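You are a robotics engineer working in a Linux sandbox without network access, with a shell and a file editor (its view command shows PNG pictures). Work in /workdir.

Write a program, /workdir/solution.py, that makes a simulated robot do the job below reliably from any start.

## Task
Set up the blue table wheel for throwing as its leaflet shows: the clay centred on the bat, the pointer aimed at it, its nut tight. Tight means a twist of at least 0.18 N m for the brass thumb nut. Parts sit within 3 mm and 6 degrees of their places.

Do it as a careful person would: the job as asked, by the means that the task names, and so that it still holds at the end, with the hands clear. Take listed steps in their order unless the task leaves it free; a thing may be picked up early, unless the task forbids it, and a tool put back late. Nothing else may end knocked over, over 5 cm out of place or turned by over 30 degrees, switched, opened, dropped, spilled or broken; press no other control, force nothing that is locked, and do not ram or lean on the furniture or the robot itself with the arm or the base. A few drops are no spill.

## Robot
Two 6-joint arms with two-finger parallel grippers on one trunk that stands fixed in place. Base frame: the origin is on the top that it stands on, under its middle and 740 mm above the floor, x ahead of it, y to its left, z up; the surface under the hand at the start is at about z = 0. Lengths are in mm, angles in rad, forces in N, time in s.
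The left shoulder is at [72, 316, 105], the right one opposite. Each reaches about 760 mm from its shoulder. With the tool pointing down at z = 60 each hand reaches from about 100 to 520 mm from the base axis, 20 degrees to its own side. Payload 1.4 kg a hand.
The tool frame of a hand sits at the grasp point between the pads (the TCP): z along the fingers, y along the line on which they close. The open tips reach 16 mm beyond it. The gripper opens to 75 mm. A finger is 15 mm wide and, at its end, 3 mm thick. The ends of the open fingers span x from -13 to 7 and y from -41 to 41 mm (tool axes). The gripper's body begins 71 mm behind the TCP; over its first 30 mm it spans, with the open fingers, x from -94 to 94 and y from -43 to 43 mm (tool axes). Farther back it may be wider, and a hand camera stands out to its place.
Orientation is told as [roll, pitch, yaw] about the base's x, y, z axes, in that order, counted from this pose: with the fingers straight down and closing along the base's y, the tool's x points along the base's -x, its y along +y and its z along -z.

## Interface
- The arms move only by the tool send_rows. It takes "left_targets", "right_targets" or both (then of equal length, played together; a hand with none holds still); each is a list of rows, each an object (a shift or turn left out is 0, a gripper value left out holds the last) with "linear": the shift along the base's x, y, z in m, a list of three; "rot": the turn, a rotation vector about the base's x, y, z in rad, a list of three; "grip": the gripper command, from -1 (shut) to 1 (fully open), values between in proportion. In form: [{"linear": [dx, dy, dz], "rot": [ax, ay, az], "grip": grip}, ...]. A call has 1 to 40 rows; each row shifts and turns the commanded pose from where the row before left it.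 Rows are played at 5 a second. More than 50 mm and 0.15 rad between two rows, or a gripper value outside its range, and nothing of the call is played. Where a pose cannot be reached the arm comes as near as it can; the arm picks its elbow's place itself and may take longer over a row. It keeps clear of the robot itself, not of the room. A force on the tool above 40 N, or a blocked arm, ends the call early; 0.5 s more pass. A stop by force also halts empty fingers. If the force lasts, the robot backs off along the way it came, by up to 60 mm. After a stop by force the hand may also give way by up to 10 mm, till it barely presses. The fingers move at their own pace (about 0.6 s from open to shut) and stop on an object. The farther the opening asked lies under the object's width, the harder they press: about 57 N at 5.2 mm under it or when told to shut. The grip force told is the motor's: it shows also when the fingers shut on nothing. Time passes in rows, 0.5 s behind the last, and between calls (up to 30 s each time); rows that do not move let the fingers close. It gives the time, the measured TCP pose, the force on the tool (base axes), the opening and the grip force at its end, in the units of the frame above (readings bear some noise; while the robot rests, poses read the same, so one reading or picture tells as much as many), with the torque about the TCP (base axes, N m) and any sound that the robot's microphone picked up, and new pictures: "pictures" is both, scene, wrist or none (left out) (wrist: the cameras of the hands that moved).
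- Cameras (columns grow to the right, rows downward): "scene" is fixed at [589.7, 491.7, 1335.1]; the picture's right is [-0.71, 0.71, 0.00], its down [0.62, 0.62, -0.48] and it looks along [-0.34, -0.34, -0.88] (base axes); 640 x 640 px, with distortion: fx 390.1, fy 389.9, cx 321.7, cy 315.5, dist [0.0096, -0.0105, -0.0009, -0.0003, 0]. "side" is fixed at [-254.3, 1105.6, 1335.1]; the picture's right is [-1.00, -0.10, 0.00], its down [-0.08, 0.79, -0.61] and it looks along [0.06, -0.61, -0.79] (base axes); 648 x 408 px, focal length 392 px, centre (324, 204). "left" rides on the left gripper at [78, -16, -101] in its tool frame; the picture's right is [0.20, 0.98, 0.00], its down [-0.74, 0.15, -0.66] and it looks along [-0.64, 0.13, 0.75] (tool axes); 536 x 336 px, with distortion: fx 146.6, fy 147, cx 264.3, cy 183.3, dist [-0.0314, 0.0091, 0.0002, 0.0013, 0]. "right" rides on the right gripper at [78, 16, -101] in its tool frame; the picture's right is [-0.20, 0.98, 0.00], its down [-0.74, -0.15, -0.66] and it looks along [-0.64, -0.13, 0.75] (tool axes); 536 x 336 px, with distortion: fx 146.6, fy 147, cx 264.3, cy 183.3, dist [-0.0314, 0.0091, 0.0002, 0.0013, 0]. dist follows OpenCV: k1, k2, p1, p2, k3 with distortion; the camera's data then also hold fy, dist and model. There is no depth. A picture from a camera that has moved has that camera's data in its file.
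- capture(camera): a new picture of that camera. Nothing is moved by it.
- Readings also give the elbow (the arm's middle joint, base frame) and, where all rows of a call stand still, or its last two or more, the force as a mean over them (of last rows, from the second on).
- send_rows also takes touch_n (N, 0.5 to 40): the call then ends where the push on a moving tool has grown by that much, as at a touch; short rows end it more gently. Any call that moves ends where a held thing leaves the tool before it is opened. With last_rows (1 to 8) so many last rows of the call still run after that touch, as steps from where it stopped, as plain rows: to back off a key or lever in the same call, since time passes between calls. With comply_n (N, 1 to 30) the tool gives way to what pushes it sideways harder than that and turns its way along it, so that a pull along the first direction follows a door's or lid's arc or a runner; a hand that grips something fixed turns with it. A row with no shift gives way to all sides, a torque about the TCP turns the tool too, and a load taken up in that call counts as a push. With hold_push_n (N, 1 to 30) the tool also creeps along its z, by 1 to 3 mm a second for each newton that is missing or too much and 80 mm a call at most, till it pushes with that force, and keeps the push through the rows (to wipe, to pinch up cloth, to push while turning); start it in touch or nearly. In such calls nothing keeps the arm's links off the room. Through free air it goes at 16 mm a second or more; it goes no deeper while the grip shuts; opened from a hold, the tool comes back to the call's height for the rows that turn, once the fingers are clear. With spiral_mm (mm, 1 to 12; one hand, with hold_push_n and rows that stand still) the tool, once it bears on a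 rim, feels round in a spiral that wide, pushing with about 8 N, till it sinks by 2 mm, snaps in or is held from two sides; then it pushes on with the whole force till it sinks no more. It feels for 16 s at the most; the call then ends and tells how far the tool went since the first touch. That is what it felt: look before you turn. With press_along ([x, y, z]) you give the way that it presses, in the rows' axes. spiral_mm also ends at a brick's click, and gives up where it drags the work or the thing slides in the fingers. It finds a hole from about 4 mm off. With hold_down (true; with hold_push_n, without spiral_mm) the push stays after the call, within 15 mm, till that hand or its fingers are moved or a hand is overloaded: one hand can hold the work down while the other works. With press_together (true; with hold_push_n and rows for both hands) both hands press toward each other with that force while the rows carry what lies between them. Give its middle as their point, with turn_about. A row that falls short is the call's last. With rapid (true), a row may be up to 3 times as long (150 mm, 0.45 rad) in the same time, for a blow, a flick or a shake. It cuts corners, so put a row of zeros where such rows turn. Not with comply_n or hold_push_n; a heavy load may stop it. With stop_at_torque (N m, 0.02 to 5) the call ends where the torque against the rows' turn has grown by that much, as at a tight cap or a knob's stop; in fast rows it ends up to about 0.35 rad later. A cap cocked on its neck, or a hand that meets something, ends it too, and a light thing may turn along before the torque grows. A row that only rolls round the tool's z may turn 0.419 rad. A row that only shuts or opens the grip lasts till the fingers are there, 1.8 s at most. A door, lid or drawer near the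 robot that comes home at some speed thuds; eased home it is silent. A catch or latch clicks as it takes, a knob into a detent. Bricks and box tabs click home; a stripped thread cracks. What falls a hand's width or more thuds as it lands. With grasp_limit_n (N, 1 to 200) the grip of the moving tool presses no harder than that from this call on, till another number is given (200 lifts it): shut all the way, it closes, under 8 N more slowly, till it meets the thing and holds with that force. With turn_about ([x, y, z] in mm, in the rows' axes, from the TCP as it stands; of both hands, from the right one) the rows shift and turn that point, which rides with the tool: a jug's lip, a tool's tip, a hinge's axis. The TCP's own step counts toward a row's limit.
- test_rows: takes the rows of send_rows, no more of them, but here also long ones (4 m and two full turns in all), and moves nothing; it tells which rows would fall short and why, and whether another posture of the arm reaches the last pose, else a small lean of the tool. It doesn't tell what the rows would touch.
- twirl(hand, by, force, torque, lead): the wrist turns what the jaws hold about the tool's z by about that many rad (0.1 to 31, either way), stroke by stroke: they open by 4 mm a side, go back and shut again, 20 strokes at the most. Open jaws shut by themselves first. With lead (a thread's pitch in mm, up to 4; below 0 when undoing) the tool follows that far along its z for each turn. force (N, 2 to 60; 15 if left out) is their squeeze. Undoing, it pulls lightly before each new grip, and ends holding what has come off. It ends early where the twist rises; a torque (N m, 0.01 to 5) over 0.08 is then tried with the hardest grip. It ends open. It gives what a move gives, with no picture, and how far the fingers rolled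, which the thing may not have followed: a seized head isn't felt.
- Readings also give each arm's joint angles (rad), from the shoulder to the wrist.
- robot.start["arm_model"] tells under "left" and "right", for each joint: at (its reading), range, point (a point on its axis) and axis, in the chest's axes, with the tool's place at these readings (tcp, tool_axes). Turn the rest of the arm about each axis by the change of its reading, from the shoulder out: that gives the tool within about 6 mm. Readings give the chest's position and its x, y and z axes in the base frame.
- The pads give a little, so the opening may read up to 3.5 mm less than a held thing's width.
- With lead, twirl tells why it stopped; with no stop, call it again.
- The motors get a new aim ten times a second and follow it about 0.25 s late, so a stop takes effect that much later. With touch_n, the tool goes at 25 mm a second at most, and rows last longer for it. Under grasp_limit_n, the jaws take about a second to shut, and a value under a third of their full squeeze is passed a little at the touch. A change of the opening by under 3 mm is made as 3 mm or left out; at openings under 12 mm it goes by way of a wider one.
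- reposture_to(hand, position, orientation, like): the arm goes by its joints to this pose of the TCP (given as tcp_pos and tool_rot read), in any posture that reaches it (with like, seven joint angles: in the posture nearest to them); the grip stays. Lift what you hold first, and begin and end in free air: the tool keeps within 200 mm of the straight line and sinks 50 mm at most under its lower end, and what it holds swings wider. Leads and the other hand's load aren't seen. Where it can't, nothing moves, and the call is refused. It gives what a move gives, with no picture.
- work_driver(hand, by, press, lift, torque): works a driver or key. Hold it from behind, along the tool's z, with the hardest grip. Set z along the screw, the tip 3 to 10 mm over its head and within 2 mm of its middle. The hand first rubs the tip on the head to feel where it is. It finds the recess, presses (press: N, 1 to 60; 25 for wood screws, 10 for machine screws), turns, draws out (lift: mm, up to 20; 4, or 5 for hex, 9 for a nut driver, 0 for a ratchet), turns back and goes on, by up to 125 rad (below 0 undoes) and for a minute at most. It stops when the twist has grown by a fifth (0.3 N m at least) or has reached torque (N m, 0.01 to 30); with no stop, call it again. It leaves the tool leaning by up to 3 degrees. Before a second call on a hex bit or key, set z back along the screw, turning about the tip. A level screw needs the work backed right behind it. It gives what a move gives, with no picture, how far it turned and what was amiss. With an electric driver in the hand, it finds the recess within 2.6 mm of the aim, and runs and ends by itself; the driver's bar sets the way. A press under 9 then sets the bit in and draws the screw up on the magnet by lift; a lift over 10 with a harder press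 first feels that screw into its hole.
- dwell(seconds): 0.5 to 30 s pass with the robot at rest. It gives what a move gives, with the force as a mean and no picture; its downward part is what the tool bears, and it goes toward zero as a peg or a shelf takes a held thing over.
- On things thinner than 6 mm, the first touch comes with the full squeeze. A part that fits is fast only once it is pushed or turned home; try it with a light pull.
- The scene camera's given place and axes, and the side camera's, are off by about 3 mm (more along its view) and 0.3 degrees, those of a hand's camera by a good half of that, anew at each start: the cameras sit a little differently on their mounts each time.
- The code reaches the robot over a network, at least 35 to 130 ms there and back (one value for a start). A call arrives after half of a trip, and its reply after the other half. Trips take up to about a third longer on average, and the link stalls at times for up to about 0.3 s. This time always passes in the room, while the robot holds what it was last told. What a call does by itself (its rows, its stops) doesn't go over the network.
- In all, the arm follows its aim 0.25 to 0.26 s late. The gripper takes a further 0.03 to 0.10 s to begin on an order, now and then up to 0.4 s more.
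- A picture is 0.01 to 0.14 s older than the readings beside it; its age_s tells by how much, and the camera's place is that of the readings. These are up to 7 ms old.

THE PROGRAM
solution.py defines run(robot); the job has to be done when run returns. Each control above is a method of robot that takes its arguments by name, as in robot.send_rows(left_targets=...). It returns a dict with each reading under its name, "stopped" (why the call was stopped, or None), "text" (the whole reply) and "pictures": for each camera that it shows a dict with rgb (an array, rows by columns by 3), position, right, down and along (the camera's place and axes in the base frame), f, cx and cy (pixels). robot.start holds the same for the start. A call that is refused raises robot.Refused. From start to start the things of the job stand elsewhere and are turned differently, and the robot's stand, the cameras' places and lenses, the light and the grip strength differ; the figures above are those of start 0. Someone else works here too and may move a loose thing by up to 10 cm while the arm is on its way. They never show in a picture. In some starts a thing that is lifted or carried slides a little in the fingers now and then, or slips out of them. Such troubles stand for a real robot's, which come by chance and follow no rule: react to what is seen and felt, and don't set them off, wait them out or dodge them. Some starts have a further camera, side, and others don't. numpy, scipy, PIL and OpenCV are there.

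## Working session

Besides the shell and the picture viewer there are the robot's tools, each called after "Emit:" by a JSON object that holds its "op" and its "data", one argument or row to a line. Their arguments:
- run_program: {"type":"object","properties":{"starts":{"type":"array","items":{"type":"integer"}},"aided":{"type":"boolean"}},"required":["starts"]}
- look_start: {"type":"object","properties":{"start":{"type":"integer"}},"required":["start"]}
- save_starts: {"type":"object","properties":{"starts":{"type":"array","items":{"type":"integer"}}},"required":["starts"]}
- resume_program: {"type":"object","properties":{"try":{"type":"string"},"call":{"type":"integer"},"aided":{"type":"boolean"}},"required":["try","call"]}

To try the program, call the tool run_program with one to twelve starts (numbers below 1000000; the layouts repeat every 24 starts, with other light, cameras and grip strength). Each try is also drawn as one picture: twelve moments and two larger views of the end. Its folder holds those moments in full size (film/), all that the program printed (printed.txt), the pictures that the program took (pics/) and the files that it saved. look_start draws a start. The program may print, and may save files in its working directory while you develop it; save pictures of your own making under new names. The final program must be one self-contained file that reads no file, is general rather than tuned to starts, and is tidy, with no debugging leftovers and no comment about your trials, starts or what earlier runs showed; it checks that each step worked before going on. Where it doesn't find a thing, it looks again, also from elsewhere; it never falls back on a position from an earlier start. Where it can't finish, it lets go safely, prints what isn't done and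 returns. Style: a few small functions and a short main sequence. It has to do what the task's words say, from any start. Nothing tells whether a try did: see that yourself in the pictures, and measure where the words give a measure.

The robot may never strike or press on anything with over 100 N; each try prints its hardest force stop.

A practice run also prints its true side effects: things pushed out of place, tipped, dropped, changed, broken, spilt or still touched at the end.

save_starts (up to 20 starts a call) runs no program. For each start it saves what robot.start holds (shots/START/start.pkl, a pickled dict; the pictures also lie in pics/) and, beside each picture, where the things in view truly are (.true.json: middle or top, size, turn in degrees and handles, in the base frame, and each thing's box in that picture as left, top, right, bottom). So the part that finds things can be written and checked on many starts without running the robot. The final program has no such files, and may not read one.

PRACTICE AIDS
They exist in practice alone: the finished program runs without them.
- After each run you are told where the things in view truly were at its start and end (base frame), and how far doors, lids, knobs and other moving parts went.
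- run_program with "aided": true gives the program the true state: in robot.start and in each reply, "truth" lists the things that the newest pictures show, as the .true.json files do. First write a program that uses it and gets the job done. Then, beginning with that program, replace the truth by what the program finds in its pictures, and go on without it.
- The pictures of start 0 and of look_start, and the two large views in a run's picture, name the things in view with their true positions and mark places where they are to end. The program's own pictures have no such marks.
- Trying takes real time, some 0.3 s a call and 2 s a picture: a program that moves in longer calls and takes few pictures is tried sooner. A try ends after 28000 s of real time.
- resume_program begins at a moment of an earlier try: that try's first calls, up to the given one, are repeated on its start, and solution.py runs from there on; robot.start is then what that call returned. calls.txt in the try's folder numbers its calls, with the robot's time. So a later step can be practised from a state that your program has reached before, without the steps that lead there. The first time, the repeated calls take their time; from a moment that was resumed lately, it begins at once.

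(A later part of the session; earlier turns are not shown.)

```bash
cd /workdir && cat src/85_*.py src/90_*.py; cat devhook.py; cat lg3.sh; cat build.py
```

```text
# -------------------------------------------------------------------- the nut

NUT_OPENING = 40
NUT_SEAT = 125.1  # over the post's foot; its thread takes 6 mm higher
TIGHT = 0.33      # N m as read, which leaves 0.18 N m beyond the joints' friction


def on_nut(nut, heading, tilt):
    return pinch(nut.pose[:3, 3] + 8.5 * Z, heading, tilt, 4.5)


def stroke_room(cell, nut):
    """The arm and tilt with which the nut can be turned farthest in one grip, and the headings to go through."""
    solids, runs = cell.solids([nut]), []
    for arm, tilt in itertools.product(cell.arms, np.arange(35, 56, 5) * DEG):
        def easy(heading):
            return min(arm.ease(lifted(on_nut(nut, heading, tilt), h), NUT_OPENING, solids) for h in (2, -6)) > 0.6
        runs += [(arm, tilt, list(run)[:21]) for good, run in itertools.groupby(np.arange(120, -121, -5) * DEG, easy) if good]
    return max(runs, key=lambda run: len(run[2]) - 12 * run[1])


def swing(arm, centre, angle, sink=0.0, **options):
    """Turns the hand about the upright through a point."""
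    start, shares = arm.pose, np.linspace(0, 1, int(abs(angle) / 0.1) + 2)[1:]
    poses = [pose(centre - sink * min(4 * s, 1) * Z, angle * s * Z) @ pose(-centre) @ start for s in shares]
    return arm.send([arm.aim(T) for T in poses], **options)




def wring(arm, centre, angle):
    """Turns on in small steps; tells whether the twist came up to a tight one."""
    start = arm.pose
    while offset(start, arm.pose)[5] > angle + 4 * DEG:
        swing(arm, centre, -5 * DEG)
        arm.send([arm.reading] * 2)
        log('   twist', arm.twist)
        if arm.twist > TIGHT:
            return True
    return False


def tighten(cell, nut, post):
    """Screws the nut down stroke by stroke, then wrings it tight."""
    arm, tilt, headings = stroke_room(cell, nut)
    angle, snug = headings[-1] - headings[0], False
    park(arm.other)
    arm.travel(lifted(on_nut(nut, headings[0], tilt), 25), NUT_OPENING)
    arm.look(nut, post)
    arm.reach(lifted(on_nut(nut, headings[0], tilt), 15))
    for _ in range(int(12 * 2 * np.pi / -angle)):
        nut.loosen([0.1, 0.1, 0.4, 0.003, 0.003, 0], nut.pose)
        post.loosen([0.1, 0.1, 0.1, 0.005, 0.005, 0.02], post.pose)
        arm.look(nut, post)
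        log('   NUT', nut.local[2, 3].round(1), snug)
        arm.reach(on_nut(nut, headings[0], tilt), 1.0)
        arm.grip(0, grasp_limit_n=200)
        if arm.opening < 18:
            raise Failed('the fingers missed the nut')
        start, centre = arm.pose, nut.pose[:3, 3]
        tight = snug and wring(arm, centre, angle)
        if not snug:
            snug = bool(swing(arm, centre, angle, 1.5, stop_at_torque=0.2)['stopped'])
        elif not tight:
            snug = False
        arm.grip(NUT_OPENING)
        if tight:
            arm.move(lifted(arm.pose, 25))
            if nut.local[2, 3] > NUT_SEAT + 2:
                raise Failed('the nut jams above the pointer')
            return
        swing(arm, centre, -offset(start, arm.pose)[5])
    raise Failed('the nut does not come tight')


def aim_pointer(cell, pointer, post, seat):
    """The nut takes the post round within its play; a pinch on the pointer turns it back."""
    wheel, planner = post.parent, Planner(cell, pointer)
    holds = [hold._replace(opening=42) for hold in planner.holds() if hold.grasp.point[0] > 50]
    for hold in planner.sift(holds, [wheel.pose @ seat], 0)[:1]:
        arm = hold.arm
        park(arm.other)
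        arm.travel(lifted(wheel.pose @ seat @ hold.grasp.tool, 25), hold.opening)
        for _ in range(5):
            post.put(post.T, [0.3, 0.3, 0.1, 0.005, 0.005, 0.06], wheel)
            pointer.put(pointer.T, [0.3, 0.3, 0.1, 0.003, 0.003, 0.06], post)
            fit = arm.look(wheel, pointer, post)[pointer]
            miss = offset(wheel.pose @ seat, pointer.pose)
            log('   AIM', miss * [1, 1, 1, 57, 57, 57])
            if fit > THERE and abs(miss[5]) < 1.6 * DEG:
                return
            arm.reach(wheel.pose @ seat @ hold.grasp.tool, pace=6, touch_n=10)
            arm.grip(0, grasp_limit_n=15)
            arm.grip(hold.opening)
            arm.move(lifted(arm.pose, 25))
    raise Failed('the pointer does not aim at the clay')


# --------------------------------------------------------------------- the job

def leaflet(cell):
    """The steps in their order, each with its name."""
    (wheel,), (head,), (bat,), (ball,), (post,), (pointer,), (nut,) = map(
        cell.named, ('wheel', 'head', 'bat', 'ball', 'post', 'pointer', 'nut'))
    pans, pins = sorted(cell.named('pan'), key=lambda pan: pan.pose[1, 3]), cell.named('pin')
    aimed = lifted(SOCKET, DECK + 110.3) @ spin(np.pi / 2)
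    return {
        'first pan half': lambda: install(cell, pans[0], wheel, lifted(spin(np.pi / 2), DECK)),
        'second pan half': lambda: install(cell, pans[1], wheel, lifted(spin(-np.pi / 2), DECK)),
        'head': lambda: install(cell, head, wheel, pose(94.3 * Z)),
        'first pin': lambda: install(cell, pins[0], head, pose((0, 58.1, 20))),
        'second pin': lambda: install(cell, pins[1], head, pose((0, -58.1, 20))),
        'bat': lambda: install(cell, bat, head, pose(20 * Z)),
        'clay': lambda: install(cell, ball, bat, pose(9 * Z)),
        'post': lambda: install(cell, post, wheel, lifted(SOCKET, DECK)),
        'pointer': lambda: install(cell, pointer, post, inv(post.T) @ aimed),
        'nut': lambda: install(cell, nut, post, pose((NUT_SEAT + 6) * Z)),
        'tightening the nut': lambda: tighten(cell, nut, post),
        'aiming the pointer': lambda: aim_pointer(cell, pointer, post, aimed),
    }


def wake(cell):
    """Lifts the hands off the things that they start over."""
    for arm in cell.arms:
        out = (arm.pose[:3, 3] - arm.chain.links[0]) * [1, 1, 0]
        arm.move(pose(28 * Z - 50 * unit(out) * (norm(out) > 300)) @ arm.pose)


def run(robot):
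    cell, steps = Cell(robot), {'all of it': None}
    try:
        wake(cell)
        survey(cell)
        steps = leaflet(cell)
        for name in list(steps):
            log('STEP', name)
            steps[name]()
            del steps[name]
        for arm in cell.arms:
            park(arm)
    except (Failed, robot.Refused) as trouble:
        log('FAILED', trouble)
        print(f'Stopped: {trouble}. Not done: {", ".join(steps)}.')
exec(open('/workdir/devlib.py').read())
LOGF=open('log.txt','w',buffering=1); REC=[]; os.makedirs('ov',exist_ok=True)
def log(*a): print(*a,file=LOGF)
START=int(os.getcwd().split('start')[-1].split('_')[0]) if 'start' in os.getcwd() else -1
_call=Arm.call
def call(self,control,**o):
    before=self.reading; r=_call(self,control,**o); k=len(REC)
    pics={s:{**p,'rgb':cv2.imencode('.png',p['rgb'])[1]} for s,p in (r.get('pictures') or {}).items() if s in('left','right')}
    REC.append((control,o,{**r,'pictures':pics})); h=self.side
    if 'pictures' not in o:
        rows=o.get(h+'_targets',[]); want=sum((np.array(x['linear'])*1000 for x in rows),np.zeros(3))
        extra=[x for x in r['text'].split('\n') if x and not x.startswith(('left_','right_','time:','chest')) and 'allow a turn' not in x]
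        log(f"{k} t{r['time']} {h[0]} n{len(rows)}",{a:b for a,b in o.items() if 'targets' not in a} or '','at',self.pose[:3,3].round(1),'want',want.round(1),'lag',(self.reading[:3,3]-before[:3,3]-want).round(1),'F',self.force,'M',r[h+'_wrist_torque'],'w',self.opening,r[h+'_finger_force'],r['stopped'] or '',extra or '')
    return r
Arm.call=call
_look=Arm.look; _match=View.match; SNAP={}; MAH={}
def match(self,body,thorough):
    m=_match(self,body,thorough); A=body.motion_against(self.camera); C=A@body.belief.cov@A.T
    g=m.pull+m.information@m.move; MAH[body]=np.sqrt(max(0,g@np.linalg.pinv(m.information+m.information@C@m.information,1e-12)@g)); return m
View.match=match
def look(self,*wanted,view=None):
    view=view or self.view(); k=len(REC)-1; SNAP[k]=snapshot(self,wanted); before=self.pose; was={b:b.local for b in self.cell.things}; fit=_look(self,*wanted,view=view)
    def mv(b):
        d=offset(was[b],b.local); return f'({d[:3].round(1)}{norm(d[3:])/DEG:.1f})' if norm(d[:3])>.8 or norm(d[3:])>.02 else ''
    log(f'   look{k} {self.side[0]}',(offset(before,self.pose)*[1,1,1,57.3,57.3,57.3]).round(1),' '.join(f"{b.name[:4].upper() if b in wanted else b.name[:4]}{'*' if b.parent is self else ''}:{f:.2f}{f'!{MAH[b]:.0f}' if MAH[b]>4.5 and f>SEEN else ''}{mv(b)}" for b,f in fit.items() if f>0 or b in wanted))
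    truth_log(self,wanted)
    cv2.imwrite(f'ov/{k:03d}.jpg',overlay(view,[b for b in fit if fit[b]>0],2,fit),[1,88]); return fit
Arm.look=look
def truth_log(arm,wanted):
    tr=REC[-1][2].get('truth'); W=arm.cell.named('wheel')
    if not tr or not W or not wanted: return
    e=[f'{b.name} {truth_error(b,W[0],tr,START)}' for b in wanted if b.name!='wheel']
    log('      ERR',*e)
def dump(): pickle.dump((REC,SNAP),open('rec.pkl','wb'))
_init=Cell.__init__
def init(self,robot):
    _init(self,robot); REC.append(('start',{},{**robot.start,'pictures':{s:{**p,'rgb':cv2.imencode('.png',p['rgb'])[1]} for s,p in robot.start['pictures'].items() if s in('left','right')}}))
Cell.__init__=init
go=run
def run(robot):
    try: go(robot)
    except Failed as e: log('FAILED',e); print('FAILED',e)
    finally: dump()
def resumed(robot,run,k):
    cell,arm,view,wanted=restore(run,k); cell.robot=robot; cell.missing=[]; del REC[1:]
    for a in cell.arms: a.read(robot.start)
    _look(arm,*wanted,view=view); return cell,arm
#!/bin/bash
# lg3.sh RUN from to: looks (wanted only), notes and truth errors on one line
sed -E 's/ +/ /g; s/\[ /[/g; s/ \]/]/g' runs/$1*/log.txt | awk -v a="$2" -v b="${3:-ZZZZ}" '$0~a{f=1} $0~b{f=0} f' | grep -E "look|PLAN|left |SEAT|FREE|FAIL|stopped|NOTE|ERR|AIM|NUT|twist|STEP|grasp_limit" | sed -E 's/ (whee|pan|bat|rack|nut|poin|ball|head|pin|post)\*?:[0-9.!]+(\([^)]*\))?//g; s/ (look[0-9]+ .) \[[^]]*\]/ \1/; s/the force on the tool changed by as much as was asked.*/TOUCH/; s/ t[0-9.]+ (.) n[0-9]+ (\{[^}]*\})?.*\] w/ \1 \2 w/; s/stopped in row/@/' | awk '/ERR/{printf " |%s",$0; next}{printf "\n%s",$0}' | cut -c1-${4:-170}; echo
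import glob,sys
def source(upto='99'): return ''.join(open(f).read() for f in sorted(glob.glob('/workdir/src/[0-9]*.py')) if f.split('/')[-1][:2]<=upto)
if __name__=='__main__':
    s=source().rstrip()+'\n'
    for f in sys.argv[1:]: s+='\n\n'+open(f).read()
    open('/workdir/solution.py','w').write(s); compile(s,'solution.py','exec'); print(len(s.splitlines()),'lines')
```

Emit:
{"op": "run_program", "data": {
  "starts": [50,51,52,57,39,48],
  "aided": true
}}

```text
start 50: the program ran to its end; ended at 668 s after 447 calls; force stops 0; side effects: tw nut is still touched; picture: runs/027_start50/film.png
truly, at the start (base frame, mm): splash pan half middle [326.0, 354.0, 20.0], turned -1.0 degrees; splash pan half middle [376.0, 508.0, 20.0], turned 0.0 degrees; aluminium head middle [251.0, -102.0, 10.0], turned -82.0 degrees; small red bat middle [496.0, -98.0, 33.0], turned -89.0 degrees; stiff clay ball middle [274.0, -276.0, 22.0], turned -61.0 degrees; bat pin middle [363.0, -255.0, 29.0], turned -83.0 degrees; bat pin middle [408.0, -249.0, 29.0], turned -83.0 degrees; gauge post middle [458.0, -243.0, 72.0], turned -83.0 degrees; gauge pointer middle [493.0, 351.0, 8.0], turned -90.0 degrees; brass thumb nut middle [552.0, -217.0, 7.0], turned -70.0 degrees; pin rack middle [413.0, -249.0, 15.0], turned -83.0 degrees; blue bar die middle [416.0, -370.0, 5.0], turned -90.0 degrees; red strap die middle [338.0, -370.0, 5.0], turned -90.0 degrees; white piston middle [495.0, -370.0, 19.0], turned -90.0 degrees; banded barrel middle [360.0, -460.0, 37.0], turned -90.0 degrees; table wheel middle [380.0, 130.0, 56.0], turned -90.0 degrees
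truly, at the end (base frame, mm): splash pan half middle [319.0, 129.0, 86.0], turned 90.0 degrees; splash pan half middle [440.0, 130.0, 86.0], turned -90.0 degrees; aluminium head middle [380.0, 130.0, 104.0], turned -90.0 degrees; small red bat middle [379.0, 130.0, 119.0], turned -90.0 degrees; stiff clay ball middle [380.0, 129.0, 145.0], turned -38.0 degrees; gauge post middle [480.0, 29.0, 134.0], turned -45.0 degrees; gauge pointer middle [448.0, 62.0, 179.0], turned -45.0 degrees; brass thumb nut middle [474.0, 29.0, 218.0], turned -28.0 degrees; table wheel middle [380.0, 130.0, 56.0], turned -90.0 degrees; bat rest middle [496.0, -98.0, 14.0], turned -88.0 degrees; leaflet middle [691.0, 110.0, 133.0], turned -90.0 degrees; pin rack middle [413.0, -249.0, 15.0], turned -83.0 degrees; strapped bundle middle [300.0, 810.0, 30.0], turned 3.0 degrees
Stopped: the nut does not go into its place. Not done: nut, tightening the nut, aiming the pointer.

start 51: the program ran to its end; ended at 894 s after 542 calls; force stops 0; side effects: none; picture: runs/027_start51/film.png
truly, at the start (base frame, mm): splash pan half middle [333.0, 362.0, 20.0], turned 0.0 degrees; splash pan half middle [380.0, 499.0, 20.0], turned 0.0 degrees; aluminium head middle [285.0, -93.0, 10.0], turned -84.0 degrees; small red bat middle [498.0, -102.0, 33.0], turned -90.0 degrees; stiff clay ball middle [193.0, -249.0, 22.0], turned -77.0 degrees; bat pin middle [351.0, -238.0, 29.0], turned -82.0 degrees; bat pin middle [396.0, -232.0, 29.0], turned -82.0 degrees; gauge post middle [445.0, -225.0, 72.0], turned -82.0 degrees; gauge pointer middle [545.0, 324.0, 8.0], turned -90.0 degrees; brass thumb nut middle [587.0, -234.0, 7.0], turned -84.0 degrees; pin rack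 middle [401.0, -231.0, 15.0], turned -82.0 degrees; blue bar die middle [416.0, -370.0, 5.0], turned -90.0 degrees; red strap die middle [338.0, -370.0, 5.0], turned -90.0 degrees; white piston middle [495.0, -370.0, 19.0], turned -90.0 degrees; table wheel middle [380.0, 130.0, 56.0], turned -90.0 degrees; banded barrel middle [360.0, -460.0, 37.0], turned -90.0 degrees
truly, at the end (base frame, mm): splash pan half middle [319.0, 129.0, 86.0], turned 90.0 degrees; splash pan half middle [442.0, 130.0, 86.0], turned -90.0 degrees; aluminium head middle [380.0, 130.0, 104.0], turned -88.0 degrees; small red bat middle [379.0, 130.0, 119.0], turned -89.0 degrees; stiff clay ball middle [378.0, 130.0, 145.0], turned -76.0 degrees; bat pin middle [381.0, 72.0, 113.0], turned -73.0 degrees; gauge post middle [482.0, 28.0, 134.0], turned -44.0 degrees; gauge pointer middle [451.0, 60.0, 183.0], turned -46.0 degrees; brass thumb nut middle [482.0, 28.0, 198.0], turned -93.0 degrees; banded barrel middle [360.0, -460.0, 37.0], turned -90.0 degrees; die ring middle [265.0, -460.0, 7.0], turned -90.0 degrees; red strap die middle [338.0, -370.0, 5.0], turned -90.0 degrees; yellow coil die middle [260.0, -370.0, 5.0], turned -90.0 degrees; blue bar die middle [416.0, -370.0, 5.0], turned -90.0 degrees; clay slug middle [475.0, -455.0, 24.0], turned -90.0 degrees; white piston middle [495.0, -370.0, 19.0], turned -90.0 degrees

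start 52: the program ran to its end; ended at 897 s after 554 calls; force stops 0; side effects: none; picture: runs/027_start52/film.png
truly, at the start (base frame, mm): splash pan half middle [327.0, 449.0, 20.0], turned 1.0 degrees; splash pan half middle [378.0, 606.0, 20.0], turned 0.0 degrees; aluminium head middle [236.0, -6.0, 10.0], turned -87.0 degrees; small red bat middle [489.0, -3.0, 33.0], turned -90.0 degrees; stiff clay ball middle [165.0, -147.0, 22.0], turned -82.0 degrees; bat pin middle [339.0, -138.0, 29.0], turned -100.0 degrees; bat pin middle [384.0, -146.0, 29.0], turned -100.0 degrees; gauge post middle [433.0, -154.0, 72.0], turned -100.0 degrees; gauge pointer middle [544.0, 421.0, 8.0], turned -76.0 degrees; brass thumb nut middle [645.0, -67.0, 7.0], turned -91.0 degrees; table wheel middle [380.0, 230.0, 56.0], turned -90.0 degrees; banded barrel middle [360.0, -360.0, 37.0], turned -90.0 degrees; blue bar die middle [416.0, -270.0, 5.0], turned -90.0 degrees; red strap die middle [338.0, -270.0, 5.0], turned -90.0 degrees; clay slug middle [475.0, -355.0, 24.0], turned -90.0 degrees; white piston middle [495.0, -270.0, 19.0], turned -90.0 degrees
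truly, at the end (base frame, mm): splash pan half middle [319.0, 229.0, 86.0], turned 90.0 degrees; splash pan half middle [442.0, 230.0, 86.0], turned -90.0 degrees; aluminium head middle [380.0, 230.0, 104.0], turned -87.0 degrees; small red bat middle [379.0, 230.0, 119.0], turned -87.0 degrees; stiff clay ball middle [378.0, 229.0, 145.0], turned -16.0 degrees; bat pin middle [382.0, 172.0, 113.0], turned -89.0 degrees; gauge post middle [482.0, 128.0, 134.0], turned -42.0 degrees; gauge pointer middle [450.0, 160.0, 183.0], turned -45.0 degrees; brass thumb nut middle [482.0, 128.0, 198.0], turned -149.0 degrees; banded barrel middle [360.0, -360.0, 37.0], turned -90.0 degrees; die ring middle [265.0, -360.0, 7.0], turned -90.0 degrees; clay slug middle [475.0, -355.0, 24.0], turned -90.0 degrees; red strap die middle [338.0, -270.0, 5.0], turned -90.0 degrees; table wheel middle [380.0, 230.0, 56.0], turned -90.0 degrees; blue bar die middle [416.0, -270.0, 5.0], turned -90.0 degrees; yellow coil die middle [260.0, -270.0, 5.0], turned -90.0 degrees

start 57: the program ran to its end; ended at 860 s after 542 calls; force stops 0; side effects: none; picture: runs/027_start57/film.png
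truly, at the start (base frame, mm): splash pan half middle [334.0, 455.0, 20.0], turned 0.0 degrees; splash pan half middle [380.0, 599.0, 20.0], turned 0.0 degrees; aluminium head middle [290.0, -19.0, 10.0], turned -89.0 degrees; small red bat middle [488.0, 1.0, 33.0], turned -95.0 degrees; stiff clay ball middle [186.0, -160.0, 22.0], turned -78.0 degrees; bat pin middle [351.0, -148.0, 29.0], turned -97.0 degrees; bat pin middle [396.0, -154.0, 29.0], turned -97.0 degrees; gauge post middle [445.0, -160.0, 72.0], turned -97.0 degrees; gauge pointer middle [522.0, 447.0, 8.0], turned -85.0 degrees; brass thumb nut middle [630.0, -73.0, 7.0], turned -93.0 degrees; banded barrel middle [360.0, -360.0, 37.0], turned -90.0 degrees; blue bar die middle [416.0, -270.0, 5.0], turned -90.0 degrees; red strap die middle [338.0, -270.0, 5.0], turned -90.0 degrees; clay slug middle [475.0, -355.0, 24.0], turned -90.0 degrees; white piston middle [495.0, -270.0, 19.0], turned -90.0 degrees; pin rack middle [400.0, -154.0, 15.0], turned -97.0 degrees
truly, at the end (base frame, mm): splash pan half middle [319.0, 229.0, 86.0], turned 90.0 degrees; splash pan half middle [440.0, 231.0, 86.0], turned -90.0 degrees; aluminium head middle [380.0, 230.0, 104.0], turned -87.0 degrees; small red bat middle [380.0, 230.0, 119.0], turned -87.0 degrees; stiff clay ball middle [382.0, 230.0, 145.0], turned -99.0 degrees; bat pin middle [383.0, 172.0, 113.0], turned -88.0 degrees; gauge post middle [482.0, 129.0, 134.0], turned -45.0 degrees; gauge pointer middle [450.0, 160.0, 183.0], turned -45.0 degrees; brass thumb nut middle [481.0, 129.0, 198.0], turned -168.0 degrees; banded barrel middle [360.0, -360.0, 37.0], turned -90.0 degrees; die ring middle [265.0, -360.0, 7.0], turned -90.0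 degrees; clay slug middle [475.0, -355.0, 24.0], turned -90.0 degrees; table wheel middle [380.0, 230.0, 56.0], turned -90.0 degrees; red strap die middle [338.0, -270.0, 5.0], turned -90.0 degrees; yellow coil die middle [260.0, -270.0, 5.0], turned -90.0 degrees; blue bar die middle [416.0, -270.0, 5.0], turned -90.0 degrees

start 39: the program ran to its end; ended at 872 s after 527 calls; force stops 0; side effects: none; picture: runs/027_start39/film.png
truly, at the start (base frame, mm): splash pan half middle [311.0, 638.0, 20.0], turned 2.0 degrees; splash pan half middle [338.0, 794.0, 20.0], turned -3.0 degrees; aluminium head middle [298.0, 190.0, 10.0], turned -92.0 degrees; small red bat middle [482.0, 199.0, 33.0], turned -99.0 degrees; stiff clay ball middle [269.0, 36.0, 22.0], turned -124.0 degrees; bat pin middle [361.0, 66.0, 29.0], turned -95.0 degrees; bat pin middle [406.0, 62.0, 29.0], turned -95.0 degrees; gauge post middle [456.0, 58.0, 72.0], turned -95.0 degrees; gauge pointer middle [546.0, 676.0, 8.0], turned -94.0 degrees; brass thumb nut middle [425.0, -6.0, 7.0], turned -86.0 degrees; table wheel middle [380.0, 430.0, 56.0], turned -90.0 degrees; banded barrel middle [360.0, -160.0, 37.0], turned -90.0 degrees; bat rest middle [482.0, 199.0, 14.0], turned -99.0 degrees; clay slug middle [475.0, -155.0, 24.0], turned -90.0 degrees; green yoke middle [430.0, -475.0, 6.0], turned 0.0 degrees; die ring middle [265.0, -160.0, 7.0], turned -90.0 degrees
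truly, at the end (base frame, mm): splash pan half middle [319.0, 429.0, 86.0], turned 90.0 degrees; splash pan half middle [441.0, 429.0, 86.0], turned -91.0 degrees; aluminium head middle [380.0, 430.0, 104.0], turned 92.0 degrees; small red bat middle [380.0, 431.0, 119.0], turned -88.0 degrees; stiff clay ball middle [380.0, 431.0, 145.0], turned -149.0 degrees; bat pin middle [382.0, 373.0, 113.0], turned -85.0 degrees; gauge post middle [482.0, 329.0, 134.0], turned -45.0 degrees; gauge pointer middle [450.0, 360.0, 183.0], turned -45.0 degrees; brass thumb nut middle [481.0, 330.0, 198.0], turned -121.0 degrees; table wheel middle [380.0, 430.0, 56.0], turned -90.0 degrees; green yoke middle [430.0, -475.0, 6.0], turned 0.0 degrees; screw block middle [430.0, -555.0, 18.0], turned -90.0 degrees; catch board middle [300.0, -585.0, 15.0], turned -90.0 degrees; banded barrel middle [360.0, -160.0, 37.0], turned -90.0 degrees; die ring middle [265.0, -160.0, 7.0], turned -90.0 degrees; bat rest middle [482.0, 199.0, 14.0], turned -99.0 degrees

start 48: the program ran to its end; ended at 192 s after 141 calls; force stops 0; side effects: tw pan1 is still touched; picture: runs/027_start48/film.png
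truly, at the start (base frame, mm): splash pan half middle [353.0, 448.0, 20.0], turned 0.0 degrees; splash pan half middle [371.0, 597.0, 20.0], turned -5.0 degrees; aluminium head middle [253.0, -2.0, 10.0], turned -90.0 degrees; small red bat middle [487.0, 1.0, 33.0], turned -95.0 degrees; stiff clay ball middle [177.0, -139.0, 22.0], turned -86.0 degrees; bat pin middle [353.0, -144.0, 29.0], turned -92.0 degrees; bat pin middle [398.0, -146.0, 29.0], turned -92.0 degrees; gauge post middle [448.0, -148.0, 72.0], turned -92.0 degrees; gauge pointer middle [557.0, 488.0, 8.0], turned -95.0 degrees; brass thumb nut middle [407.0, -208.0, 7.0], turned -108.0 degrees; banded barrel middle [360.0, -360.0, 37.0], turned -90.0 degrees; blue bar die middle [416.0, -270.0, 5.0], turned -90.0 degrees; red strap die middle [338.0, -270.0, 5.0], turned -90.0 degrees; clay slug middle [475.0, -355.0, 24.0], turned -90.0 degrees; white piston middle [495.0, -270.0, 19.0], turned -90.0 degrees; pin rack middle [403.0, -146.0, 15.0], turned -92.0 degrees
truly, at the end (base frame, mm): splash pan half middle [319.0, 229.0, 86.0], turned 90.0 degrees; splash pan half middle [443.0, 224.0, 113.0], turned -97.0 degrees; aluminium head middle [253.0, -2.0, 10.0], turned -90.0 degrees; small red bat middle [487.0, 1.0, 33.0], turned -95.0 degrees; stiff clay ball middle [177.0, -139.0, 22.0], turned -86.0 degrees; gauge post middle [448.0, -148.0, 72.0], turned -92.0 degrees; gauge pointer middle [557.0, 488.0, 8.0], turned -95.0 degrees; brass thumb nut middle [407.0, -208.0, 7.0], turned -108.0 degrees; table wheel middle [380.0, 230.0, 56.0], turned -90.0 degrees; leaflet middle [687.0, 230.0, 133.0], turned -90.0 degrees; banded barrel middle [360.0, -360.0, 37.0], turned -90.0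 degrees; die ring middle [265.0, -360.0, 7.0], turned -90.0 degrees; clay slug middle [475.0, -355.0, 24.0], turned -90.0 degrees; red strap die middle [338.0, -270.0, 5.0], turned -90.0 degrees; yellow coil die middle [260.0, -270.0, 5.0], turned -90.0 degrees; blue bar die middle [416.0, -270.0, 5.0], turned -90.0 degrees
Stopped: the pan does not go into its place. Not done: second pan half, head, first pin, second pin, bat, clay, post, pointer, nut, tightening the nut, aiming the pointer.
```

```bash
cd /workdir && ./lg3.sh 027_start50 "STEP pointer" ZZZ 200
```

```text
STEP pointer
PLAN pointer left 0.63 False [5.8 -0. 19.3 -169.1 0. 61.6]
 look309 l POIN:0.73 | ERR pointer [0.7 0.6 -1.2 0.2 0.]
 look311 l POIN:0.68 | ERR pointer [0.8 0.6 -1.3 0.2 0.]
 look314 l POIN:0.72 | ERR pointer [0.8 0.6 -1.2 0.2 0.]
 look316 l POIN:0.61 | ERR pointer [0.8 0.7 -1.2 0.2 0.]
317 l {'grasp_limit_n': 200} w 21.8 52.9 
 look320 l POIN*:0.66([-0.5 -0.6 -0.4]1.9) | ERR pointer [0.3 1.4 0.4 3.4 0.]
 look322 l POIN*:0.80 POST:0.86([0.2 0.4 0.2]1.3) | ERR pointer [-0.1 0.1 1. 0.9 3.] post [0.7 -1.3 0.9 0.6 0.]
 look324 l POIN*:0.80 POST:0.83 | ERR pointer [-0.2 -0. 1.2 1.1 2.] post [0.8 -1.2 1.1 0.6 0.]
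 look330 l POIN*:0.81 POST:0.91 | ERR pointer [0.3 -0.4 1.6 1.1 2.] post [0.8 -1.1 0.9 0.6 0.]
331 l {'touch_n': 5} w 21.8 52.9 @ 12 (left hand): TOUCH
 look332 l POIN*:0.76 POST:0.81([0.1 0.2 0.1]1.4) | ERR pointer [0. 0.7 1.3 0.8 1.] post [0.4 -0.3 1. 2. 2.]
 left [0.3 -1.57 14.14]
334 l {'touch_n': 7} w 21.8 53.4 @ 5 (left hand): TOUCH
 look335 l POIN*:0.76 POST:0.82 | ERR pointer [0.1 0.1 1. 1.8 2.] post [0. -0.9 1. 1.6 2.]
 left [1.82 -0.5 14.14]
337 l {'touch_n': 9} w 21.8 53.0 @ 8 (left hand): TOUCH
 look338 l POIN*:0.77 POST:0.81 | ERR pointer [-0.9 -0.8 2.1 0.9 1.] post [0.5 -0.9 1. 2.2 2.]
 left [1.56 0.3 14.1]
340 l {'touch_n': 11} w 21.8 53.4 @ 7 (left hand): TOUCH
 look341 l POIN*:0.76 POST:0.84 | ERR pointer [-0.9 -0.4 2.2 2.2 3.] post [0.9 -1. 1. 2.6 2.]
 left [0.41 0.89 13.85]
 look343 l POIN*:0.79 POST:0.84 | ERR pointer [-0.3 0.5 1.9 2.3 3.] post [1.2 -1. 0.9 2.9 2.]
 look344 l POIN*:0.79 POST:0.84 | ERR pointer [-0.4 0.4 1.9 2.3 3.] post [0.9 -0.9 0.9 2.8 2.]
 look346 l POIN*:0.79 POST:0.88 | ERR pointer [-0.3 0.6 1.2 2.7 3.] post [0.8 -0.7 0.9 2.7 2.]
 look351 l POIN*:0.77 POST:0.80 | ERR pointer [0.1 0.6 2. 2.6 3.] post [0.6 -0.6 1. 2.5 2.]
352 l {'touch_n': 5} w 21.4 53.2 @ 3 (left hand): TOUCH
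 look353 l POIN*:0.81 POST:0.85 | ERR pointer [-1.1 0.7 2.2 2.7 3.] post [0.8 -0.9 1. 2.2 2.]
 left [1.14 -0.47 25.63]
 left on rim [0.63 -0.08 25.91]
354 l {'hold_push_n': 8, 'spiral_mm': 3, 'press_along': [0, 0, -1]} w 21.4 53.1 @ 3 (left hand): it sank and bears again, or is held from two sides; the commanded pose is now the measured one ['the le
 look355 l POIN*:0.78 POST:0.89 | ERR pointer [-0.5 0.5 1.7 2.7 3.] post [0.5 -1.1 0.9 2.8 3.]
 left after spiral [-1.34 0.81 1.13]
 SEAT [-1.34 0.81 1.13 -0.3 0.02 0.11]
 look358 l POIN:0.80!5([0.2 -0.2 0.6]4.6) POST:0.90([0.5 -0.5 0.2]4.6) | ERR pointer [0.7 0.2 1.6 6.3 7.] post [-0. -0.8 1.2 1.8 2.]
 FREE [0.31 -0. 0.6 -2.16 -4.02 -0.14]
STEP nut
PLAN nut right 0.83 False [-6.3 0. 20.3 0. 135. 0.]
 look361 r NUT:0.65 | ERR nut [-1.4 -1.8 -0.2 0.2 0.]
 look363 r NUT:0.59 | ERR nut [-1.4 -1.8 -0.2 0.2 0.]
 look365 r NUT:0.62 | ERR nut [-1.4 -1.8 -0.2 0.2 0.]
 look368 r NUT:0.53 | ERR nut [-1.4 -1.8 -0.2 0.2 0.]
369 r {'grasp_limit_n': 200} w 24.1 52.9 
 look372 r NUT*:0.66 | ERR nut [-1.3 -1.9 0.1 0.6 0.]
 look374 r NUT*:0.76 POST:0.81 | ERR nut [-1.2 -1.2 2.2 1.9 2.] post [0. -1.1 0.9 2.1 2.]
 look377 r NUT*:0.62 POST:0.71 | ERR nut [-2. -1.4 2.4 2.5 2.] post [0.1 -1.2 0.9 2.2 2.]
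 look380 r NUT*:0.63 POST:0.68 | ERR nut [-1.4 -1.4 2.3 2.2 2.] post [0.1 -1.2 0.9 2.3 2.]
381 r {'touch_n': 5} w 24.1 53.1 @ 7 (right hand): TOUCH
 look382 r NUT*:0.59 POST:0.76([0.2 -0.2 -0.]1.4) | ERR nut [-1.1 -0.7 2.6 2.3 2.] post [0.1 -0.2 0.8 2.8 2.]
 left [-0.94 -0.51 6.68]
 left on rim [2.12 1.6 5.54]
 look384 r NUT*:0.67 POST:0.71 | ERR nut [1.7 1.3 1.4 2.4 2.] post [0.2 -0.3 0.9 2.8 2.]
 look385 r NUT*:0.60 POST:0.65 | ERR nut [1.8 1.3 1.4 2.4 2.] post [0.2 -0.3 0.9 2.8 2.]
 look387 r NUT*:0.69 POST:0.65 | ERR nut [0.9 1. 1.8 2.7 2.] post [0.1 -0.4 0.9 2.8 2.]
 look393 r NUT*:0.69 POST:0.60 | ERR nut [1.3 0. 2.2 2.9 3.] post [2. 0.4 0.8 2.8 2.]
394 r {'touch_n': 5} w 24.1 53.1 @ 3 (right hand): TOUCH
 look395 r NUT*:0.70 POST:0.57([0.1 -0.1 -0.]1.2) | ERR nut [0.9 0.2 1.8 2.5 2.] post [0. -0.7 0.8 2.6 2.]
 left [3.25 3.75 5.83]
 left on rim [5.05 4.93 5.27]
 look397 r NUT*:0.75 POST:0.60 | ERR nut [2.7 1.9 1.7 2.5 2.] post [0.7 -0.9 0.8 2.8 2.]
 look398 r NUT*:0.63 POST:0.69 | ERR nut [2.7 1.8 1.8 2.6 2.] post [0.6 -0.9 0.8 2.8 2.]
 look401 r NUT*:0.62 POST:0.64 | ERR nut [2.6 1.6 2. 2.7 3.] post [0.6 -1. 0.8 2.8 2.]
 look403 r NUT*:0.60 POST:0.63 | ERR nut [2.8 1.6 1.6 2.9 3.] post [0.6 -1. 0.8 2.9 2.]
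404 r {'touch_n': 5} w 24.1 52.8 @ 6 (right hand): TOUCH
 look405 r NUT*:0.58 POST:0.66 | ERR nut [2.5 1.3 0.9 3. 3.] post [0.5 -0.7 0.8 3. 2.]
 left [1.9 0.87 6.08]
 left on rim [4.03 2.22 5.48]
 look407 r NUT*:0.65 POST:0.62 | ERR nut [4.8 3.1 1.2 3.1 3.] post [0.4 -1. 0.8 3.1 2.]
 look408 r NUT*:0.69 POST:0.60 | ERR nut [4.7 3.1 1.2 3. 3.] post [0.4 -1. 0.8 3.1 2.]
 look410 r NUT*:0.68 POST:0.59 | ERR nut [4.7 2.8 1. 3. 3.] post [0.4 -0.9 0.8 3.1 2.]
 look413 r NUT*:0.60 POST:0.62 | ERR nut [4.2 3.2 0.5 3. 3.] post [0.4 -0.9 0.8 3.2 2.]
414 r {'touch_n': 5} w 24.1 52.6 @ 6 (right hand): TOUCH
 look415 r NUT*:0.59 POST:0.53 | ERR nut [4.3 2.7 1.5 3.3 3.] post [0.5 -0.7 0.8 3.2 2.]
 left [-0.04 0.01 5.6]
 left on rim [1.3 0.85 5.24]
 look417 r NUT*:0.62 POST:0.65!5([-0.3 -0. -0.]3.3) | ERR nut [5.9 3.8 2.1 10.3 11.] post [0.8 -0.6 0.8 3.8 3.]
 left after spiral [3.75 3.47 5.46]
 look419 r NUT*:0.68 POST:0.70([-0.3 -0.1 -0.]1.8) | ERR nut [6.4 3.7 1.3 8.9 9.] post [0.9 -0.6 0.8 3.1 2.]
 look420 r NUT*:0.64 POST:0.72 | ERR nut [6.3 3.6 1.3 8.9 9.] post [0.9 -0.6 0.8 3.2 2.]
 look426 r NUT*:0.70 POST:0.65 | ERR nut [5.5 4.1 0.3 3.8 3.] post [0.6 -1. 0.8 3. 2.]
 look429 r NUT*:0.71 POST:0.72!5 | ERR nut [5.8 3.1 0.9 2.8 3.] post [0.4 -1.2 0.8 2.9 2.]
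430 r {'touch_n': 5} w 24.1 53.1 @ 7 (right hand): TOUCH
 look431 r NUT*:0.62 POST:0.61 | ERR nut [4.8 3.5 0.9 2.8 3.] post [-0.1 -0.7 0.8 2.8 2.]
 left [3.76 2.23 4.95]
 left on rim [3.59 2.12 5.]
 look433 r NUT*:0.76 POST:0.67([0. 0.1 0.]1.1) | ERR nut [4.4 3.9 1. 2.8 3.] post [0.1 -0.8 0.8 3. 2.]
 look434 r NUT*:0.68 POST:0.66 | ERR nut [4.3 3.7 1.1 2.9 3.] post [0.1 -0.8 0.9 3. 2.]
 look437 r NUT*:0.62 POST:0.53 | ERR nut [4.4 3.5 1.2 2.9 3.] post [0.1 -0.9 0.9 3. 2.]
 look443 r NUT*:0.66 POST:0.63 | ERR nut [4.3 2.9 1.4 3. 3.] post [0.1 -0.9 0.9 3. 2.]
444 r {'touch_n': 5} w 24.1 53.3 @ 6 (right hand): TOUCH
 look445 r NUT*:0.71 POST:0.58 | ERR nut [4.5 2.4 1.7 3.2 3.] post [0.3 -1. 0.9 2.9 2.]
 left [1.77 1.87 5.74]
 left on rim [3.32 2.84 5.33]
 look447 r NUT*:0.65 POST:0.59 | ERR nut [6.2 3.7 1.4 3.2 3.] post [0.2 -1. 0.9 2.9 2.]
FAILED the nut does not go into its place
```

```bash
cd /workdir && ./lg3.sh 027_start48 "STEP second pan" ZZZ 200; cat lg2.sh; cat ovm.py zm.py
```

```text
STEP second pan half
PLAN pan left 0.64 False [-79.2 89.2 35.3 -54.2 138.1 0.7]
 look55 l PAN:0.72 | ERR pan [-8.7 2.8 -0.2 0.2 0.]
 look57 l PAN:0.73 | ERR pan [-8.7 2.7 -0.2 0.2 0.]
 look60 l PAN:0.72 | ERR pan [-8.7 2.7 -0.1 0.2 0.]
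 look63 l PAN:0.72 | ERR pan [-8.7 2.7 -0.1 0.2 0.]
64 l {'grasp_limit_n': 200} w 3.4 56.8 
 look67 l PAN*:0.70([-4.5 0.5 1.7]2.2) | ERR pan [-10. 1. 1.1 1. 1.]
 look69 l PAN*:0.75 WHEE:0.83 | ERR pan [0.1 7.5 0. 1. 1.]
 look72 l PAN*:0.76 WHEE:0.82 | ERR pan [-0.3 7.4 0.7 0.2 0.]
 look74 l PAN*:0.78 WHEE:0.80 | ERR pan [0.5 8.4 -0.2 0.1 0.]
75 l {'touch_n': 5} w 3.4 57.2 @ 4 (left hand): TOUCH
 look76 l PAN*:0.68 WHEE:0.80 | ERR pan [0.4 7.7 -1.1 0.4 1.]
 left [-0.17 0.06 17.74]
 left on rim [-0.5 -2.87 16.3]
 look78 l PAN*:0.76([0.8 1.6 -2.2]0.0) WHEE:0.84 | ERR pan [0.2 7.3 0.3 0.3 0.]
 look79 l PAN*:0.77 WHEE:0.83 | ERR pan [0.3 7.5 0.4 0.3 0.]
 look81 l PAN*:0.77 WHEE:0.79 | ERR pan [0.4 7.3 -0.1 0.4 0.]
 look85 l PAN*:0.79 WHEE:0.83 | ERR pan [-0.1 7.3 -0.1 0. 0.]
86 l {'touch_n': 5} w 3.4 57.0 @ 3 (left hand): TOUCH
 look87 l PAN*:0.73 WHEE:0.82 | ERR pan [0.7 8.2 -1.1 0.2 1.]
 left [0.12 -0.08 18.5]
 left on rim [-0.4 -4.28 16.43]
 look89 l PAN*:0.75!5([1.1 2.2 -3.1]0.0) WHEE:0.81 | ERR pan [0.2 7.5 -0.7 0.5 1.]
 look90 l PAN*:0.76 WHEE:0.81 | ERR pan [0.2 7.7 0.4 0.5 1.]
 look92 l PAN*:0.76 WHEE:0.82 | ERR pan [0.1 7.8 0.1 0. 0.]
 look98 l PAN*:0.77 WHEE:0.83 | ERR pan [0.6 7.7 0.1 0.3 0.]
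99 l {'touch_n': 5} w 3.4 56.8 @ 3 (left hand): TOUCH
 look100 l PAN*:0.78 WHEE:0.82 | ERR pan [0.2 8.1 -1. 0.3 1.]
 left [0.59 -0.36 18.67]
 left on rim [0.04 -4.87 16.47]
 look102 l PAN*:0.75!6([1.2 2.4 -3.5]0.0) WHEE:0.84 | ERR pan [0.6 7.1 -0.8 0.6 1.]
 look103 l PAN*:0.75 WHEE:0.84 | ERR pan [0.6 7.4 -0.6 0.6 1.]
 look105 l PAN*:0.76 WHEE:0.83 | ERR pan [0.3 7.3 0.2 0.2 0.]
 look111 l PAN*:0.77 WHEE:0.78 | ERR pan [0. 7. -0.8 0.2 0.]
112 l {'touch_n': 5} w 3.4 57.3 @ 3 (left hand): TOUCH
 look113 l PAN*:0.71 WHEE:0.80 | ERR pan [0.9 7.4 -0.6 0.3 1.]
 left [-1.79 0.33 18.43]
 left on rim [-2.32 -3.74 16.42]
 look115 l PAN*:0.76!5([1.1 2.2 -3.2]0.0) WHEE:0.84 | ERR pan [0.2 7.6 -0.4 0.4 0.]
 look116 l PAN*:0.76 WHEE:0.84 | ERR pan [0.2 7.8 -0.3 0.4 0.]
 look119 l PAN*:0.75 WHEE:0.81 | ERR pan [0.9 7.8 0.4 0.3 0.]
 look125 l PAN*:0.77 WHEE:0.80 | ERR pan [0.3 7.8 -0.2 0.3 0.]
126 l {'touch_n': 5} w 3.4 56.7 @ 3 (left hand): TOUCH
 look127 l PAN*:0.77 WHEE:0.82 | ERR pan [0.6 8.2 -0.2 0.3 0.]
 left [1.09 -0.11 19.19]
 left on rim [0.43 -5.45 16.55]
 look129 l PAN*:0.75!7([1.5 2.8 -4.1]0.0) WHEE:0.84 | ERR pan [0.2 7.4 -0.3 0.7 1.]
 look130 l PAN*:0.76 WHEE:0.83 | ERR pan [0.2 7.7 -0.1 0.7 1.]
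 look132 l PAN*:0.76 WHEE:0.81 | ERR pan [0.9 7.8 -0.2 0.1 0.]
 look137 l PAN*:0.78 WHEE:0.80 | ERR pan [0.8 7.4 -0.2 0.1 0.]
138 l {'touch_n': 5} w 3.4 57.6 @ 3 (left hand): TOUCH
 look139 l PAN*:0.78 WHEE:0.83 | ERR pan [0.9 7.3 -0.8 0.2 1.]
 left [0.26 0.01 19.02]
 left on rim [-0.39 -5.08 16.52]
 look141 l PAN*:0.76!7([1.4 2.8 -4.]0.0) WHEE:0.83 | ERR pan [0.1 6.7 -0.7 0.4 0.]
FAILED the pan does not go into its place

#!/bin/bash
# lg2.sh RUN from-pattern [to-pattern] [width]: full log without the bystanders' fits
sed -E 's/ +/ /g; s/\[ /[/g; s/ \]/]/g' runs/$1*/log.txt | awk -v a="$2" -v b="${3:-ZZZZ}" '$0~a{f=1} $0~b{f=0} f' | grep -v -E "cand|route" | sed -E 's/ (whee|pan|bat|rack|nut|poin|ball|head|pin):[0-9.!]+(\([^)]*\))?//g; s/the force on the tool changed by as much as was asked.*/TOUCH/; s/stopped in row/@/' | cut -c1-${4:-190}
import sys; from mont import *
r=glob.glob(f'runs/{sys.argv[1]}*')[0] if '/' not in sys.argv[1] else sys.argv[1]
ks=sys.argv[2:]; mont([f'{r}/ov/{int(k):03d}.jpg' for k in ks],2 if len(ks)>1 else 1,scale=.92 if len(ks)>1 else 1.6)
# zoomed crops around a body: python zm.py RUN name size k1 k2 ...
import build,sys; exec(build.source('80')); exec(open('devlib.py').read())
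def log(*a): pass
def crop(view,uv,h,sc,bodies=()):
    u,v=np.round(uv).astype(int); M=np.array([[sc,0,-(u-h)*sc+(sc-1)/2],[0,sc,-(v-h)*sc+(sc-1)/2]],float)
    im=cv2.warpAffine((255*(view.image[:,:,::-1]/255)**.7).astype(np.uint8),M,(2*h*sc,2*h*sc),flags=cv2.INTER_CUBIC)
    for b in bodies:
        E=view.edges(b,b.pose)
        for p in view.pixels(place(inv(view.camera.pose)@b.pose,E[:,:3])): cv2.circle(im,tuple(np.round(M@[*p,1]).astype(int).tolist()),1,(0,255,0),-1)
    return im
if __name__=='__main__':
    run,h=sys.argv[1],int(sys.argv[2]); ims=[]
    for a in sys.argv[3:]:
        k,*at=a.split(':'); c,arm,view,wanted=restore(run,int(k)); arm.look(*wanted,view=view); b=wanted[0]
        p=np.array([float(x) for x in at[0].split(',')]) if at else b.shape.middle
        uv=view.pixels(place(inv(view.camera.pose)@b.pose,p)); sc=max(1,190//h)
        A,B=crop(view,uv,h,sc),crop(view,uv,h,sc,c.things[1:]); cv2.putText(A,k,(2,14),0,.5,(255,0,255)); ims.append(np.vstack([A,B]))
    cv2.imwrite('v/z.png',np.hstack(ims))
```

```bash
cd /workdir && grep -E "cand pan|cand wheel" runs/027_start48/log.txt; ./lg3.sh 027_start48 "STEP first pan" "STEP second" 200 | head -20; python ovm.py 027_start48 55 63 74 87
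```

```text
      cand wheel [365. 224.   0.   0.   0.   0.] 0.74 0.84 4
      cand wheel [365. 203.   0.   0.   0.   0.] 0.71 0.84 5
      cand wheel [365. 245.   0.   0.   0.   0.] 0.71 0.84 4
      cand wheel [386. 224.   0.   0.   0.   0.] 0.71 0.84 4
      cand pan [365. 386.   0.   0.   0.   0.] 0.79 0.85 2
      cand pan [365. 389.   0.   0.   0. -30.] 0.66 0.69 2
      cand pan [386. 380.   0.   0.   0.   0.] 0.62 0.89 2
      cand pan [386. 545.   0.   0.   0. -30.] 0.57 0.64 2
      cand pan [458. 641.   0.   0.   0. 135.] 0.57 0.33 2
      cand pan [389. 548.   0.   0.   0.  15.] 0.57 0.72 2
      cand pan [479. 632.   0.   0.   0. 120.] 0.54 0.33 2
      cand pan [374.1 387.2   0.    0.    0.    0. ] 0.75 0.89 1
      cand pan [395.1 381.2   0.    0.    0.    0. ] 0.69 0.68 1
      cand pan [353.1 387.2   0.    0.    0.    0. ] 0.66 0.89 1
      cand pan [383.1 387.2   0.    0.    0.  -30. ] 0.63 0.68 1

STEP first pan half
PLAN pan left 0.9 False [17.2 117.9 34.9 13.5 169.6 -17.]
 look16 l PAN:0.90([0.7 1. -0.]0.2) | ERR pan [0.1 0.7 -0.1 0.2 0.]
 look18 l PAN:0.92 | ERR pan [0.2 0.9 -0.1 0.2 0.]
 look20 l PAN:0.94 | ERR pan [0.2 1.1 -0.2 0.2 0.]
 look23 l PAN:0.93 | ERR pan [0.2 1.1 -0.2 0.2 0.]
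24 l {'grasp_limit_n': 200} w 3.4 57.0 
26 l  w 0.0 40.9 @ 1 (left hand): the held thing left the tool; the commanded pose is now the measured one ['stopped in row 1 (left hand): the held thing left the tool; the commanded pose is now the m
NOTE the pan slipped out of the fingers
 look28 l
PLAN pan left 0.9 False [17.2 117.9 34.9 13.5 169.6 -17.]
 look30 l PAN:0.93 | ERR pan [0.1 0.9 -0.3 0.2 0.]
 look32 l PAN:0.93 | ERR pan [0.2 0.9 -0.3 0.2 0.]
 look34 l PAN:0.95 | ERR pan [0.2 1. -0.3 0.2 0.]
 look36 l PAN:0.93 | ERR pan [0.2 1. -0.2 0.2 0.]
37 l {'grasp_limit_n': 200} w 3.4 56.8 
 look40 l PAN*:0.91([1.4 0.7 -0.6]0.9) | ERR pan [0.5 0.8 0.1 0.7 1.]
 look42 l PAN*:0.90 WHEE:0.88 | ERR pan [0.1 1.6 0.2 1.8 2.]
 look45 l PAN*:0.92 WHEE:0.90 | ERR pan [-0. 0.9 0.2 0.1 0.]
```

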